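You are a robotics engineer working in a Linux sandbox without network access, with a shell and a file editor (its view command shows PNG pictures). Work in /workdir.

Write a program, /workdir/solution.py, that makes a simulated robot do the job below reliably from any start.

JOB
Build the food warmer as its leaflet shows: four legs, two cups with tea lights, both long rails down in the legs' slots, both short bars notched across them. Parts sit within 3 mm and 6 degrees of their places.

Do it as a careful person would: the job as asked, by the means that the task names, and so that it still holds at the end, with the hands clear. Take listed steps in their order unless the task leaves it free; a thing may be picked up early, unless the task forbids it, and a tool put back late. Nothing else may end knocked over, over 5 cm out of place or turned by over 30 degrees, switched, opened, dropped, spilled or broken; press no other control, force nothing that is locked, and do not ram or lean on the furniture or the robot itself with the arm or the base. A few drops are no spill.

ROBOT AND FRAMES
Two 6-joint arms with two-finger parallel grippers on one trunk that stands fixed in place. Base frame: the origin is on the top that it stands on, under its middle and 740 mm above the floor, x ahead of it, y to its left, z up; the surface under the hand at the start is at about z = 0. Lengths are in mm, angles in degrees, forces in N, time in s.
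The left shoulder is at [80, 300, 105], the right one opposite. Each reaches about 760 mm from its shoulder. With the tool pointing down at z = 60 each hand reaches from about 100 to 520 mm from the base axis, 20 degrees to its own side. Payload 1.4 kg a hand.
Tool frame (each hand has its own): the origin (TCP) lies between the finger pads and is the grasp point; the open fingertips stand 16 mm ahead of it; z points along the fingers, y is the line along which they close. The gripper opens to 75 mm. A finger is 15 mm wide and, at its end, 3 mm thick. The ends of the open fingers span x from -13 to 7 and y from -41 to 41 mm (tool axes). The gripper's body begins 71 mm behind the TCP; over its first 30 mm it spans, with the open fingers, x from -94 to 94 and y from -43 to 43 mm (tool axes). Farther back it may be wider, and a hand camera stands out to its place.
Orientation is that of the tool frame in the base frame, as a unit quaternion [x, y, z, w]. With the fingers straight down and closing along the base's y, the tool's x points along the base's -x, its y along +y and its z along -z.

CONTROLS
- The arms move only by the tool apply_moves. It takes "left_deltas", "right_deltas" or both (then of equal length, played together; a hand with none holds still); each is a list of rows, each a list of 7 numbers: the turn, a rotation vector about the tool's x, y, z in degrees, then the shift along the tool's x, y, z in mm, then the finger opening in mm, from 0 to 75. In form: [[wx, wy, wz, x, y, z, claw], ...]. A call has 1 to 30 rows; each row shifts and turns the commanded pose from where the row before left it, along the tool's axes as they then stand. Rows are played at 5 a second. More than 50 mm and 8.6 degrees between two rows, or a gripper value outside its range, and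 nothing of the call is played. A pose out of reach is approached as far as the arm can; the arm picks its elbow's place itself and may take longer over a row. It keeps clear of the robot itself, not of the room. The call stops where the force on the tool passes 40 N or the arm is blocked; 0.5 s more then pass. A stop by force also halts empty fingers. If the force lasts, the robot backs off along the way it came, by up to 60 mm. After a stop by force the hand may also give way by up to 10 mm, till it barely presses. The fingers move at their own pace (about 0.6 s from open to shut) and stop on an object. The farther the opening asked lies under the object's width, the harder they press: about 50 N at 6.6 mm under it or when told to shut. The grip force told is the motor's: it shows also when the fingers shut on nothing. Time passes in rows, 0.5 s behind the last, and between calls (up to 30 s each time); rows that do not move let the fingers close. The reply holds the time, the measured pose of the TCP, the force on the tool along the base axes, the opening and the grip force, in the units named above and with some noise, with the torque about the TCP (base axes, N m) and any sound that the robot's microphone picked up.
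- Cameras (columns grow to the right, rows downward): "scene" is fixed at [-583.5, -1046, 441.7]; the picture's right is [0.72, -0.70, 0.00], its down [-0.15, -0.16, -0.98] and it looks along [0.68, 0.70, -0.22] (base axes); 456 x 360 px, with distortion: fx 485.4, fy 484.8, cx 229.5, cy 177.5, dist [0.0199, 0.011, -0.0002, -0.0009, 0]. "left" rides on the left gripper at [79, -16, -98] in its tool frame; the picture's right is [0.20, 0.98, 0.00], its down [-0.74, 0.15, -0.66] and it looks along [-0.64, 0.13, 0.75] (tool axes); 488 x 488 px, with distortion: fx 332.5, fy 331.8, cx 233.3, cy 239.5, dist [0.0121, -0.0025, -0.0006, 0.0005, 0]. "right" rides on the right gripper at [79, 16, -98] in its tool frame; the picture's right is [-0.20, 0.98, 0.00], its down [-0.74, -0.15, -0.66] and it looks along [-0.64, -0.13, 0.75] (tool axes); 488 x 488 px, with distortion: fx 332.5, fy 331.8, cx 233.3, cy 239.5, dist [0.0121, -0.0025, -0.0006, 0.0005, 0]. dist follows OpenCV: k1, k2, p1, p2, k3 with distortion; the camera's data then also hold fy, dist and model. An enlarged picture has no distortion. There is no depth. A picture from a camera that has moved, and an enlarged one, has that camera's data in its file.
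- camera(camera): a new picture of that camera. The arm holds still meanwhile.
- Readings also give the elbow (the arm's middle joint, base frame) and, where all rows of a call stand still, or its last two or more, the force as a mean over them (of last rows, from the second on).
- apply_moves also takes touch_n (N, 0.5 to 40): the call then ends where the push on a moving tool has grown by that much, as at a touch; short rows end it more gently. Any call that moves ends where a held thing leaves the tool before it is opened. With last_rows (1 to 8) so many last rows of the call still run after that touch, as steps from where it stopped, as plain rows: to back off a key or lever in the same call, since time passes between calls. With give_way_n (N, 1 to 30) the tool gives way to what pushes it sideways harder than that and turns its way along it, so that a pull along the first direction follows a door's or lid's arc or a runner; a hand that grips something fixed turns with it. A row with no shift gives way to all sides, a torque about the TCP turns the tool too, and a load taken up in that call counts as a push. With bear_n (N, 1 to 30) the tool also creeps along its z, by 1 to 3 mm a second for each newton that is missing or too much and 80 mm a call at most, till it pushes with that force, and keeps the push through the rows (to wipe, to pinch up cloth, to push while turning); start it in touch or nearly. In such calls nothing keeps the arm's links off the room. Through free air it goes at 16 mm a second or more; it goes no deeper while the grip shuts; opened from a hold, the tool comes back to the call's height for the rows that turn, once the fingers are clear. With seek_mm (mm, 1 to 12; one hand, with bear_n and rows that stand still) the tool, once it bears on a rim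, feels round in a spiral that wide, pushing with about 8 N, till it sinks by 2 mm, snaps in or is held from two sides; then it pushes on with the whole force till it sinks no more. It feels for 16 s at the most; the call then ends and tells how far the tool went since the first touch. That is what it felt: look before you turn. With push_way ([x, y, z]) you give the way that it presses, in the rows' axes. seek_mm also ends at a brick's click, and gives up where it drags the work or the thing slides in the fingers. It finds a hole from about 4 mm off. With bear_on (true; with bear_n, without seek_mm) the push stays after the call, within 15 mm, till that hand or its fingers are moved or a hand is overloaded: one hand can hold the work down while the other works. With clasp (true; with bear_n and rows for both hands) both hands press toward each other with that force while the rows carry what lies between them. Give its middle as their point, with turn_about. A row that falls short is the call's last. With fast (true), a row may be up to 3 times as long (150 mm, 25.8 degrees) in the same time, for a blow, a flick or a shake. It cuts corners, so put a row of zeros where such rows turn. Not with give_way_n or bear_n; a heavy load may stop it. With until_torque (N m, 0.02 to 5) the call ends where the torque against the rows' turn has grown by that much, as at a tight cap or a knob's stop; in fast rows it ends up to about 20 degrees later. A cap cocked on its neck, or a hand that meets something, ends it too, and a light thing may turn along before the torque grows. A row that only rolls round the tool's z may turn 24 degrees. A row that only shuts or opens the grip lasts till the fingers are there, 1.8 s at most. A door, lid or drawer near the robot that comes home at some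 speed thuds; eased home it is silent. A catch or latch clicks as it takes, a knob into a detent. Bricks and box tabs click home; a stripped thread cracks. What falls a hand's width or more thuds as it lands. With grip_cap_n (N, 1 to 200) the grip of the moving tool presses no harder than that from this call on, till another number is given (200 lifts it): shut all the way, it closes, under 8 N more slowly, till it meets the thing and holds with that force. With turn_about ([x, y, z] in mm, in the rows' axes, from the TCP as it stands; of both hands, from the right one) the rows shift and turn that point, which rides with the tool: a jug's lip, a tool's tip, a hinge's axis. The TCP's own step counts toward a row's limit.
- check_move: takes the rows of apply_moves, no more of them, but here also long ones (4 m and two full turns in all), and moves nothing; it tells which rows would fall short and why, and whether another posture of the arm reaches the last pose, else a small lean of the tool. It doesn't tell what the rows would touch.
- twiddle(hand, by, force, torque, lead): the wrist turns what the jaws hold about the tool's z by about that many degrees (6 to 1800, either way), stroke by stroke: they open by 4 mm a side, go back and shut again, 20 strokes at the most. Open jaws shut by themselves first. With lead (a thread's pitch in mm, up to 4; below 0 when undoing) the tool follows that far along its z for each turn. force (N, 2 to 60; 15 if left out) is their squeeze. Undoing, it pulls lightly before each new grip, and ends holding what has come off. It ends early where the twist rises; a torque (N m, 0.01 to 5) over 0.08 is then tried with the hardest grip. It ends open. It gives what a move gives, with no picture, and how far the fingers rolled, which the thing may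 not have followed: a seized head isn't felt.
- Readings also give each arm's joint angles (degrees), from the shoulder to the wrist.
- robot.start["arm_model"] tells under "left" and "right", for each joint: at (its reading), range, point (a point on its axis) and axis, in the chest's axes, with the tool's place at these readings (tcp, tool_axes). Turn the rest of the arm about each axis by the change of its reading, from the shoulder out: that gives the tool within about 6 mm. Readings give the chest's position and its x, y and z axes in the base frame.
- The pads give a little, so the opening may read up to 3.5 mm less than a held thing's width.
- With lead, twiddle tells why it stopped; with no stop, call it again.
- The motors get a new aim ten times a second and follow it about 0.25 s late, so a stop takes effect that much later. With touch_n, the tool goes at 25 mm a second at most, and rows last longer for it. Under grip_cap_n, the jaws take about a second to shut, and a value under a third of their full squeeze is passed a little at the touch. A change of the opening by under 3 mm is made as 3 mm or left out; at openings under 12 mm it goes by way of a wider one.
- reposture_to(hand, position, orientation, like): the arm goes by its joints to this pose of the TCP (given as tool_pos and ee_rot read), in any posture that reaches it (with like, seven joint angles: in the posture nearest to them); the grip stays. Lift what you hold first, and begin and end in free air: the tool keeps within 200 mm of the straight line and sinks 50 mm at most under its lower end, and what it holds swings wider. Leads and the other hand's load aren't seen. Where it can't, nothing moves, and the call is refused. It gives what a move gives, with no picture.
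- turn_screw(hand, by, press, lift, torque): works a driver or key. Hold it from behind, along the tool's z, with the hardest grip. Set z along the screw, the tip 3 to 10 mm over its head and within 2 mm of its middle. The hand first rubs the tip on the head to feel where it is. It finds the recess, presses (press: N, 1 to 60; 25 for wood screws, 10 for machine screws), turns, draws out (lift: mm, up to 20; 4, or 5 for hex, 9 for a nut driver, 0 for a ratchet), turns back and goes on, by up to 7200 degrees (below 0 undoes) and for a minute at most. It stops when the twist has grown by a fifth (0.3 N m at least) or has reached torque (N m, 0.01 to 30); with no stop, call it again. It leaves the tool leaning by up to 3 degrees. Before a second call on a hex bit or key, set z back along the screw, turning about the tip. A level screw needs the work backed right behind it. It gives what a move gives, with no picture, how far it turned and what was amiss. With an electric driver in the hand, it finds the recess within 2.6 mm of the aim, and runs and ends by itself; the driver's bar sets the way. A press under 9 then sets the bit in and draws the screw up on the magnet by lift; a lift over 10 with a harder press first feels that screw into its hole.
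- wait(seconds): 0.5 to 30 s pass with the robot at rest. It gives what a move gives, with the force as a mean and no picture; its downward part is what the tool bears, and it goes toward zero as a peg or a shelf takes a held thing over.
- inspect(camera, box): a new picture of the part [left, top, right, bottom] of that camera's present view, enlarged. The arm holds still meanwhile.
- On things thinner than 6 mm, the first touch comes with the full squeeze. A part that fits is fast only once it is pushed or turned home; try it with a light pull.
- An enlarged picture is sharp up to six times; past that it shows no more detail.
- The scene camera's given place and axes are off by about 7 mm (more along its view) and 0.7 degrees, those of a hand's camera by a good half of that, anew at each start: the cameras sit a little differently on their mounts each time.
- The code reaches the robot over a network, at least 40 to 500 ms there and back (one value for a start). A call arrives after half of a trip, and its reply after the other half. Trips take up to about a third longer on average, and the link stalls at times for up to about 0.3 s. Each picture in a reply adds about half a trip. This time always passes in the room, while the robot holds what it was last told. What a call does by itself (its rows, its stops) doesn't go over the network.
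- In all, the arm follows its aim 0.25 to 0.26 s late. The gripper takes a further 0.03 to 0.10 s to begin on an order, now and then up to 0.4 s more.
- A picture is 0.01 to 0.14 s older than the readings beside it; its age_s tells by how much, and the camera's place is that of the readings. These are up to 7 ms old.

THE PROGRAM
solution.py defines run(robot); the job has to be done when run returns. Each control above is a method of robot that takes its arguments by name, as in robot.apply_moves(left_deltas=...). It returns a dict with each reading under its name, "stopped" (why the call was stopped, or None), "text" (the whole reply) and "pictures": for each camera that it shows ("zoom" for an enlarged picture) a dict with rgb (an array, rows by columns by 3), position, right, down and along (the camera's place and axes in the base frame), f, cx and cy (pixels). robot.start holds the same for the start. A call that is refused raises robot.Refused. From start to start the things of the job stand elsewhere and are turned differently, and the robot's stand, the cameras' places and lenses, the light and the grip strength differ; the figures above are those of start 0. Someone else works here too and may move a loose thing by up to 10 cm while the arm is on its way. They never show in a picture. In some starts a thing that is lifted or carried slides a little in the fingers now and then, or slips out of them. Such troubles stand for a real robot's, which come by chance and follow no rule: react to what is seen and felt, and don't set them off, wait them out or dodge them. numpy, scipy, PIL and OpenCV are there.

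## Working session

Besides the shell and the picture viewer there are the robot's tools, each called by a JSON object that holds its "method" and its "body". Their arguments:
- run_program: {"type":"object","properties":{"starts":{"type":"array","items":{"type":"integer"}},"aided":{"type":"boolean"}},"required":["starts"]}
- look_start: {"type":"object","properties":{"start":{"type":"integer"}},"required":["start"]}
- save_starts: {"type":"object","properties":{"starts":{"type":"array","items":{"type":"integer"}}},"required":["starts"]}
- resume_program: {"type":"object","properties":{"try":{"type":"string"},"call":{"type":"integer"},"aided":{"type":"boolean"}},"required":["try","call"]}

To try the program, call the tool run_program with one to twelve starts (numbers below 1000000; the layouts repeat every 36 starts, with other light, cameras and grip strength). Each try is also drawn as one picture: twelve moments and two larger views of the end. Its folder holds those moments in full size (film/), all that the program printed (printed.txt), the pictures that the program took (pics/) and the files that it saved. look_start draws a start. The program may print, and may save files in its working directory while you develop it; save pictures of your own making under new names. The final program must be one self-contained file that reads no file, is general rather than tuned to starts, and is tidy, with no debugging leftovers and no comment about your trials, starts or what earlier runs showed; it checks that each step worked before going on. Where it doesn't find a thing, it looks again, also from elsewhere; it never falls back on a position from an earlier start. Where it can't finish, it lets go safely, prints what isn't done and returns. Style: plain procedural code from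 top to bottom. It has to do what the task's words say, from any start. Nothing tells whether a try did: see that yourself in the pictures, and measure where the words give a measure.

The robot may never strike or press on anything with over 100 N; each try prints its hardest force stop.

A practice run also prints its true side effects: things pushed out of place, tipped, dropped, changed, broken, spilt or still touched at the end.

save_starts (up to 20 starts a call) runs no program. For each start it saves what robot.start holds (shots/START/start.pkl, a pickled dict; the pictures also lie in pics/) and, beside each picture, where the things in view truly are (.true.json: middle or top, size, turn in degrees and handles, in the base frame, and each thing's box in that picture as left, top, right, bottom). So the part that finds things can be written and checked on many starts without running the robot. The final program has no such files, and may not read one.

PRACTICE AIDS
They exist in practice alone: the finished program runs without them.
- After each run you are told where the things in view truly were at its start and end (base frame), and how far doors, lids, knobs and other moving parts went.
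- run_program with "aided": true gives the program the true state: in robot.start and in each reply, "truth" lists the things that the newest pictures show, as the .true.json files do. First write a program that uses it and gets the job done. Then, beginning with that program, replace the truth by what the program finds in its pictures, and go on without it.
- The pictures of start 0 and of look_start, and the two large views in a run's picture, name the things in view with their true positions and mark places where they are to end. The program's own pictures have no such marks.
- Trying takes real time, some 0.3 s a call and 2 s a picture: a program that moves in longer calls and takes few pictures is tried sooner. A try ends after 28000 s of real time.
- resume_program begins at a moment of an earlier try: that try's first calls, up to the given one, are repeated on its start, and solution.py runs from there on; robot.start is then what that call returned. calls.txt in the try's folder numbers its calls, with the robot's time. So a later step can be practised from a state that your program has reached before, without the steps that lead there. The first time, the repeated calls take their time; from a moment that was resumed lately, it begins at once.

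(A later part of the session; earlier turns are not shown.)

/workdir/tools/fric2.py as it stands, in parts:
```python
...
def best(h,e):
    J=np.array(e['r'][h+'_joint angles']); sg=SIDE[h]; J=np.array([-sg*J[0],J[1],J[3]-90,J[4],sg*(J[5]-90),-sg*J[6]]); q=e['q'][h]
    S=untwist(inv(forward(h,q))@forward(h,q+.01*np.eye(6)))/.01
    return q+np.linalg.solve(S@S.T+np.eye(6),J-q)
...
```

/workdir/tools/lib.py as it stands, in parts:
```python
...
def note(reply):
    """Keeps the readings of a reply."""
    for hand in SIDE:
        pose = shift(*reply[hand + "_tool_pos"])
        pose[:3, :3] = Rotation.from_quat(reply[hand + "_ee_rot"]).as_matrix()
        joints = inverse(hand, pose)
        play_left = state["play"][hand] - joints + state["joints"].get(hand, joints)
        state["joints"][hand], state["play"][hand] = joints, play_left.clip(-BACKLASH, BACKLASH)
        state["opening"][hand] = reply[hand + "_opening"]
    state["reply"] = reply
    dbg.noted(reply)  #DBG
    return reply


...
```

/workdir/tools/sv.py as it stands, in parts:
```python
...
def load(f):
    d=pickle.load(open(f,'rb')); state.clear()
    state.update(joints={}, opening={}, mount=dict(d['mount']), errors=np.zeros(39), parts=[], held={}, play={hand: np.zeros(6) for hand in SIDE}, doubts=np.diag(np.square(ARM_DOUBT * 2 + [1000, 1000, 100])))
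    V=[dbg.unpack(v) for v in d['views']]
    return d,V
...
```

View /workdir/pics/m.png

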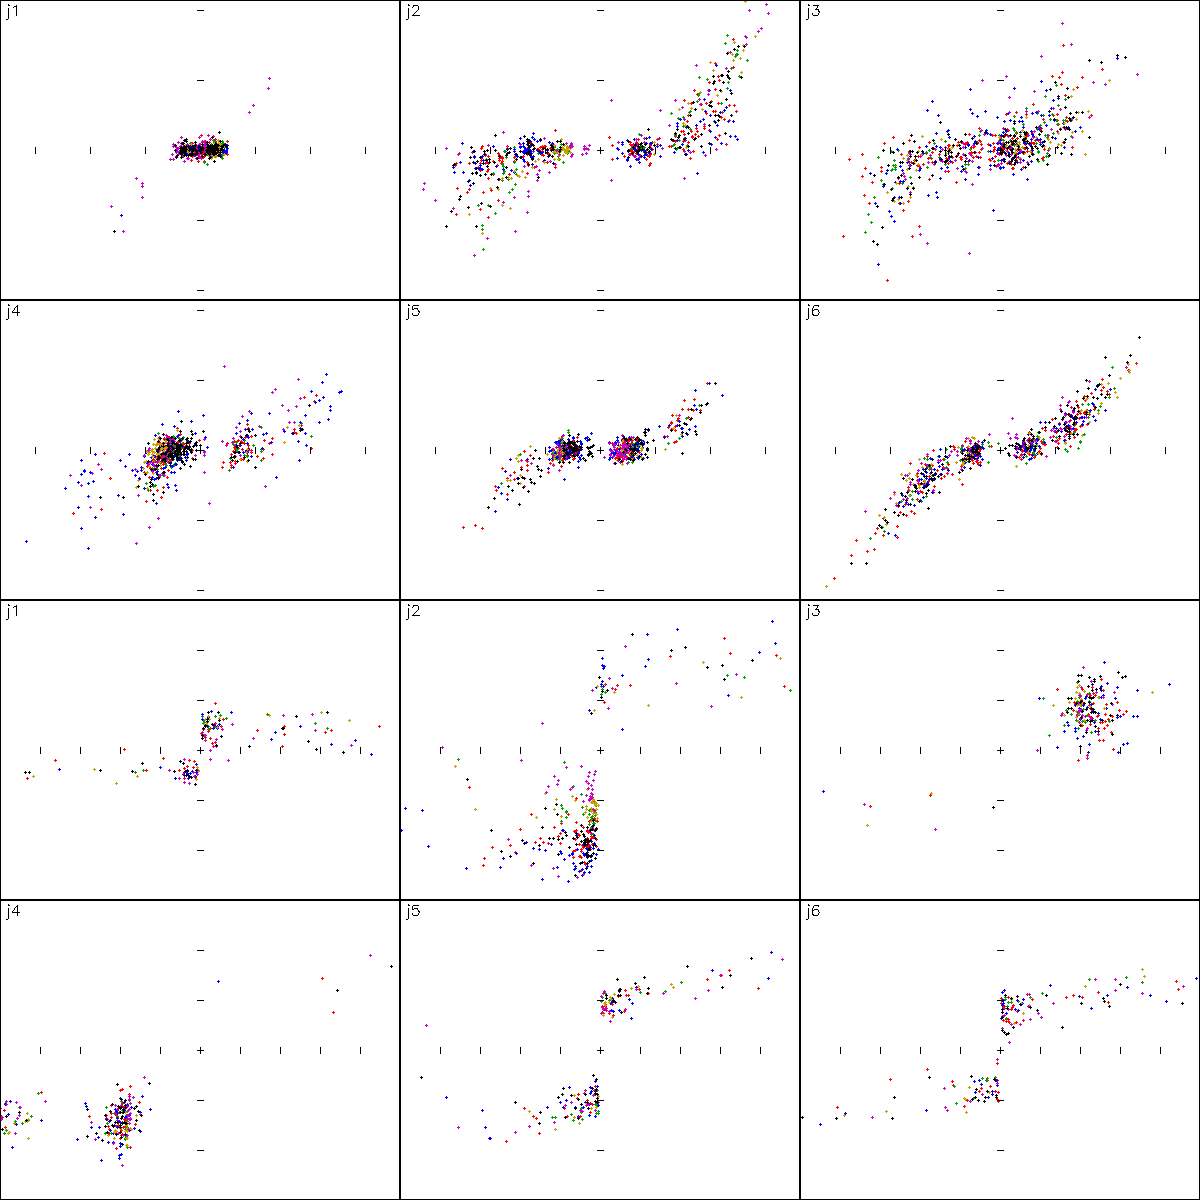

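```bash
cd /workdir; cat > tools/fr5.py <<'E'
import pickle,sys,glob; sys.path.insert(0,'tools')
from lib import *
np.set_printoptions(precision=2,suppress=True,linewidth=200,formatter={'float':lambda x:'%5.2f'%x})
d=pickle.load(open(sys.argv[1],'rb')); h=sys.argv[2]
L={l['call']:l for l in d['log']}
print(L[70]['r'][h+'_tool_pos'],L[70]['r'][h+'_ee_rot'],L[70]['r'][h+'_joint angles'],L[70]['r'][h+'_elbow'],L[70]['q'][h]); print(L[70]['r']['text'][:900])
for c in range(67,80):
    a,b=L[c-1],L[c]; print(c,'aim',b['aim'][h]-a['aim'][h],'ik',b['q'][h]-a['q'][h],'rd',np.subtract(b['r'][h+'_joint angles'],a['r'][h+'_joint angles']), 'lag',(b['aim'][h]-b['q'][h])[1:4])
E
python tools/fr5.py runs/019_start0/log.pkl left
```

```text
[383.8, 11.6, 146.9] [0.644, 0.746, -0.119, 0.117] [40.1, 33.5, 0.0, 55.3, 77.6, 76.2, -39.9] [186.9, 193.2, 324.9] [-40.09 33.52 -34.73 77.65 -13.75 39.87]
time: 112.9
left_tool_pos: [383.8, 11.6, 146.9]
left_ee_rot: [0.644, 0.746, -0.119, 0.117]
left_wrist_force: [2.2, -1.6, 0.7]
left_ft_torque: [0.04, -0.05, 0.05]
left_opening: 74.8
left_gripper_force: 0.2
left_joint angles: [40.1, 33.5, 0.0, 55.3, 77.6, 76.2, -39.9]
left_elbow: [186.9, 193.2, 324.9]
right_tool_pos: [245.7, -415.1, 329.9]
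right_ee_rot: [0.915, 0.158, 0.304, 0.212]
right_wrist_force: [1.6, 0.0, -0.2]
right_ft_torque: [-0.01, 0.0, -0.06]
right_opening: 75.0
right_gripper_force: 0.1
right_joint angles: [-60.4, -35.9, 0.0, 97.6, 80.6, 66.6, 108.0]
right_elbow: [-6.9, -183.0, 319.0]
left joints allow a turn about the tool's z of: [70.0, -160.0]
chest position: [-0.2, 0.1, 104.9]
chest axes: [[1.0, 0.0, 0.0], [0.0, 1.0, 0.0], [0.0, 0.0, 1.0]]
67 aim [-0.24  0.04 -2.89  0.70  0.50 -2.67] ik [-0.00  0.05 -1.87 -0.18 -0.01 -1.09] rd [ 0.00  0.00  0.00 -1.90 -0.20  0.00  1.20] lag [-2.19 -0.17 -0.79]
68 aim [-0.00  0.63  2.03  2.51  0.00  0.35] ik [ 0.02 -0.17  1.14  0.29  0.03 -0.14] rd [ 0.00 -0.10  0.00  1.10  0.30  0.10  0.10] lag [-1.39  0.72  1.42]
69 aim [ 0.00 -0.93 -0.14 -0.66  0.02  1.60] ik [ 0.04 -0.04 -0.00  0.01 -0.07  0.61] rd [ 0.00  0.00  0.00  0.00  0.00 -0.10 -0.50] lag [-2.28  0.58  0.76]
70 aim [ 0.00  0.59 -0.00  0.00 -0.69  0.28] ik [-0.06  0.03 -0.03  0.12 -0.03  0.19] rd [ 0.00 -0.10  0.00  0.10  0.10 -0.10 -0.30] lag [-1.71  0.61  0.63]
71 aim [ 0.00  0.03 -0.03  0.00 -0.34  0.78] ik [-0.01  0.05  0.10  0.03 -0.40  0.55] rd [ 0.00 -0.10  0.00  0.40 -0.10 -0.30 -0.60] lag [-1.74  0.47  0.61]
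72 aim [ 0.00 -0.81  0.00  0.00  0.42  0.61] ik [ 0.03 -0.06  0.02 -0.02 -0.07  0.51] rd [-0.10  0.00  0.00 -0.10  0.10 -0.10 -0.50] lag [-2.50  0.45  0.63]
73 aim [ 0.00 -0.11  0.00  0.00  0.00  0.35] ik [ 0.05 -0.19 -0.04  0.06  0.04  0.52] rd [ 0.00 -0.20  0.00  0.00 -0.10  0.00 -0.50] lag [-2.42  0.49  0.56]
74 aim [ 0.00  0.65  0.00  0.00  0.00 -1.96] ik [ 0.01 -0.10  0.50 -0.18 -0.10 -0.14] rd [ 0.00  0.00  0.00  0.30  0.00  0.00  0.20] lag [-1.66 -0.02  0.74]
75 aim [ 0.00  2.74 -1.22  0.00  0.00 -0.25] ik [-0.08  0.16 -0.18  0.10  0.17 -0.29] rd [ 0.10  0.20  0.00 -0.20  0.10  0.10  0.20] lag [ 0.92 -1.05  0.65]
76 aim [ 0.00 -0.68 -0.23  0.00  0.05  0.36] ik [ 0.04 -0.14  0.10 -0.19 -0.01  0.02] rd [ 0.00  0.00  0.00 -0.20  0.00 -0.10  0.10] lag [ 0.37 -1.38  0.83]
77 aim [ 0.00 -0.14 -0.27 -0.06  0.00  0.02] ik [-0.00  0.07 -0.18  0.11  0.00 -0.00] rd [-0.10 -0.10  0.00  0.00  0.00  0.00  0.00] lag [ 0.17 -1.47  0.66]
78 aim [ 0.00  0.00 -0.12  0.00  0.00  0.00] ik [ 0.02  0.19 -1.24  0.24 -0.15  0.05] rd [ 0.00  0.10  0.00 -1.00  0.10  0.00  0.00] lag [-0.02 -0.35  0.42]
79 aim [ 0.00  1.73  0.00  0.00  0.00  0.05] ik [-0.04  0.84 -0.10 -0.18  0.16 -0.19] rd [ 0.00  1.00  0.00 -0.40  0.00  0.00  0.00] lag [ 0.87 -0.25  0.60]
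```

```bash
cd /workdir; python - <<'E'
import pickle,numpy as np
np.set_printoptions(precision=2,suppress=True,linewidth=200,formatter={'float':lambda x:'%5.2f'%x})
d=pickle.load(open('runs/019_start4/log.pkl','rb'))
for l in d['log'][-14:]: print(l['call'],l['q']['right'],(l['aim']['right']-l['q']['right']),l['r']['right_wrist_force'],l['r']['text'][:110].replace('\n',' ') if not l['r']['text'].startswith('time') else '')
E
for s in 4 6 26 32 22; do grep -h "PARTS\|fixtures" runs/019_start$s/dbg.txt | cut -c1-900; done; grep -h "candidate light" runs/019_start6/dbg.txt; grep -h "candidate cup" runs/019_start26/dbg.txt
```

```text
205 [70.81 58.35 -67.19 37.84 20.69 -12.62] [ 0.10  6.38 -9.41  7.89 -1.56  1.18] [-1.9, -6.8, -1.7] 
206 [70.10 57.70 -59.61 33.44 19.96 -11.94] [-0.65  0.53  2.35 -1.66 -0.82  0.51] [1.2, 2.2, 2.8] 
207 [70.11 57.26 -58.11 34.07 20.45 -11.93] [-0.43  0.64 -0.21  0.87  0.95  0.29] [-3.9, -7.5, -3.2] 
208 [70.07 57.97 -59.58 33.87 20.43 -12.23] [-0.39 -0.51  0.91 -1.64  0.59 -1.19] [1.8, 5.8, 2.4] 
209 [70.09 57.14 -57.42 33.35 20.61 -12.10] [-0.41 -1.83 -1.25  1.71  0.40  0.88] [1.9, 3.9, -1.0] 
210 [70.09 57.21 -56.42 33.83 20.53 -12.29] [-0.41 -1.52 -1.32  0.29  0.49 -1.22] [2.9, 7.4, 1.2] 
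211 [70.11 57.15 -59.11 33.47 20.39 -12.52] [-0.43 -2.51  1.08 -2.00  0.62 -1.10] [3.0, 8.3, 0.8] 
212 [70.10 56.40 -56.71 32.13 20.39 -12.22] [-0.41 -1.01  0.09  0.18  0.58  0.83] [1.4, 6.7, 1.2] 
213 [70.07 56.56 -56.17 32.43 20.53 -12.11] [-0.39 -1.17 -0.37  1.22  0.44  0.31] [0.1, 0.5, -1.4] 
214 [70.04 56.34 -56.23 32.60 20.56 -12.20] [-0.36 -2.41 -0.47  0.44  0.42  0.40] [-1.2, -1.0, -3.1] 
215 [70.02 56.58 -58.64 33.80 20.59 -12.27] [-0.33 -2.01  1.40 -0.75  0.38  0.47] [2.9, 7.9, 2.0] 
216 [70.05 56.17 -56.83 32.82 20.56 -11.87] [-0.37  1.95 -0.67  0.23  0.41  0.80] [0.7, 2.7, 3.1] 
217 [70.01 56.82 -55.99 32.31 20.58 -11.84] [-0.33  1.18 -0.21 -1.64  0.39  0.38] [-2.1, -7.7, -1.5] 
218 [70.08 56.38 -54.83 31.60 20.60 -11.94] [-0.40 -2.25 -1.48 -0.39  0.38  0.49] [1.5, 3.4, 0.6] 
[ 52   81s] PARTS cup(477,480) e[ 16. -12.  -2.] y0 t0 cup(561,551) e[ 21. -11.  -0.] y0 t0 light(234,525) e[18. -3. -4.] y0 t0 light(44,498) e[15.  1. -4.] y0 t0 leg(339,536) e[18. -8. -3.] y-3 t0 leg(343,601) e[23. -7. -2.] y-2 t0 leg(407,536) e[22. -9. -0.] y-2 t1 leg(405,603) e[21. -6. -2.] y-0 t0 rail(-99,-21) e[-268.  -30.  -10.] y39 t75 rail(287,822) e[-120.  749.  -16.] y-2 t90 bar(538,278) e[ 11. -13.   3.] y-1 t1 bar(237,154) e[ 9. -5.  3.] y-1 t0 base [263.88 320.44 -85.95]
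[ 52   82s] fixtures
[ 52   98s] PARTS cup(198,312) e[ 5. -4. -3.] y0 t0 cup(194,195) e[ 3. -4. -3.] y0 t0 light(202,-13) e[ 2. -1. -3.] y0 t0 leg(361,280) e[ 6. -9. -2.] y-2 t1 leg(394,228) e[ 8. -4. -1.] y-2 t1 leg(419,311) e[ 6. -8. -1.] y-1 t1 leg(446,254) e[ 4. -9. -1.] y0 t0 rail(449,-238) e[-3. -8. -2.] y-1 t83 rail(381,-211) e[-1. -6. -3.] y-1 t1 bar(302,-192) e[-2. -5. -3.] y-1 t1 bar(181,-162) e[-4. -1.  4.] y-1 t3 base [335.75  33.18 -90.34]
[ 52   99s] fixtures [ 586.82 -327.36  129.42]
[ 52   84s] PARTS cup(287,339) e[  4. -13.  -3.] y0 t0 light(249,156) e[ 4. -3. -2.] y0 t0 light(205,234) e[ 0. -6. -5.] y0 t0 leg(402,313) e[  4. -16.  -1.] y-2 t0 leg(387,375) e[  9. -15.  -0.] y89 t1 leg(463,331) e[  5. -18.  -1.] y-0 t1 leg(446,392) e[  7. -17.  -1.] y-1 t1 rail(351,111) e[-3. -9.  1.] y-2 t1 rail(452,-162) e[-8. -9.  2.] y-2 t1 bar(184,27) e[-4. -5.  1.] y-2 t1 bar(134,-209) e[-7. -0.  4.] y-1 t0 base [519.35 118.15   7.86]
[ 52   85s] fixtures [ 580.74 -232.08  129.42]
[ 52  100s] PARTS cup(114,411) e[-11.   2.  -2.] y0 t0 cup(487,375) e[-14.  -0.  -4.] y0 t0 light(121,699) e[-13.   5.  -3.] y0 t0 light(20,504) e[-14.   2.  -2.] y0 t0 leg(308,619) e[-13.   1.  -2.] y0 t1 leg(280,678) e[-15.   2.  -1.] y-0 t0 leg(365,643) e[-14.  -1.  -2.] y-2 t0 leg(340,703) e[-13.   1.  -2.] y0 t0 rail(126,183) e[-15.   2.   2.] y-1 t0 rail(368,143) e[-15.   0.  -3.] y0 t1 bar(332,159) e[-13.   4.  -4.] y0 t0 bar(294,171) e[-13.   4.  -4.] y0 t0 base [303.73 423.8   73.34]
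[ 52  102s] fixtures [ 622.82 -536.64  129.42]
[ 52   93s] PARTS cup(161,315) e[-11.   2.  -3.] y0 t0 cup(78,709) e[-19.   4.  -2.] y0 t0 light(67,564) e[-16.   3.  -4.] y0 t0 light(97,447) e[-13.   3.  -3.] y0 t0 leg(168,-401) e[ -94. -983.   -1.] y-13 t1 leg(246,586) e[-16.   4.  -3.] y2 t0 leg(232,649) e[-14.   5.  -2.] y1 t0 leg(293,663) e[-15.   4.  -1.] y4 t0 rail(336,149) e[-5.  2. -0.] y1 t1 rail(371,137) e[-8.  4. -2.] y1 t2 bar(298,162) e[-6.  2. -2.] y2 t1 bar(68,121) e[-7. -1.  3.] y0 t1 base [338.92 385.66  -7.24]
[ 52   96s] fixtures [536.82  47.36 129.42] [ 552.82 -504.64  129.42]
[ 52   79s] candidate light 17 0.86 [202. -14.] [np.float64(0.47), np.float64(0.44), np.float64(0.48)]
[ 52   80s] candidate light 17 0.85 [528.  84.] [np.float64(0.4), np.float64(0.37), np.float64(0.39)]
[ 52   80s] candidate light 17 0.51 [ 340. -494.] [np.float64(0.26), np.float64(0.26), np.float64(0.33)]
[ 52   80s] candidate light 17 0.46 [ 486. -488.] [np.float64(0.19), np.float64(0.23), np.float64(0.16)]
[ 52   81s] candidate light 17 0.43 [ 496. -416.] [np.float64(0.24), np.float64(0.2), np.float64(0.14)]
[ 52   81s] candidate light 17 0.42 [ 492. -246.] [np.float64(0.23), np.float64(0.22), np.float64(0.25)]
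[ 52   82s] candidate light 17 0.38 [ 496. -370.] [np.float64(0.23), np.float64(0.16), np.float64(0.16)]
[ 52   82s] candidate light 17 0.37 [ 282. -498.] [np.float64(0.35), np.float64(0.28), np.float64(0.23)]
[ 52   73s] candidate cup 21 0.85 [288. 344.] [np.float64(0.72), np.float64(0.67), np.float64(0.65)]
[ 52   73s] candidate cup 21 0.81 [178. 370.] [np.float64(0.66), np.float64(0.0)]
```

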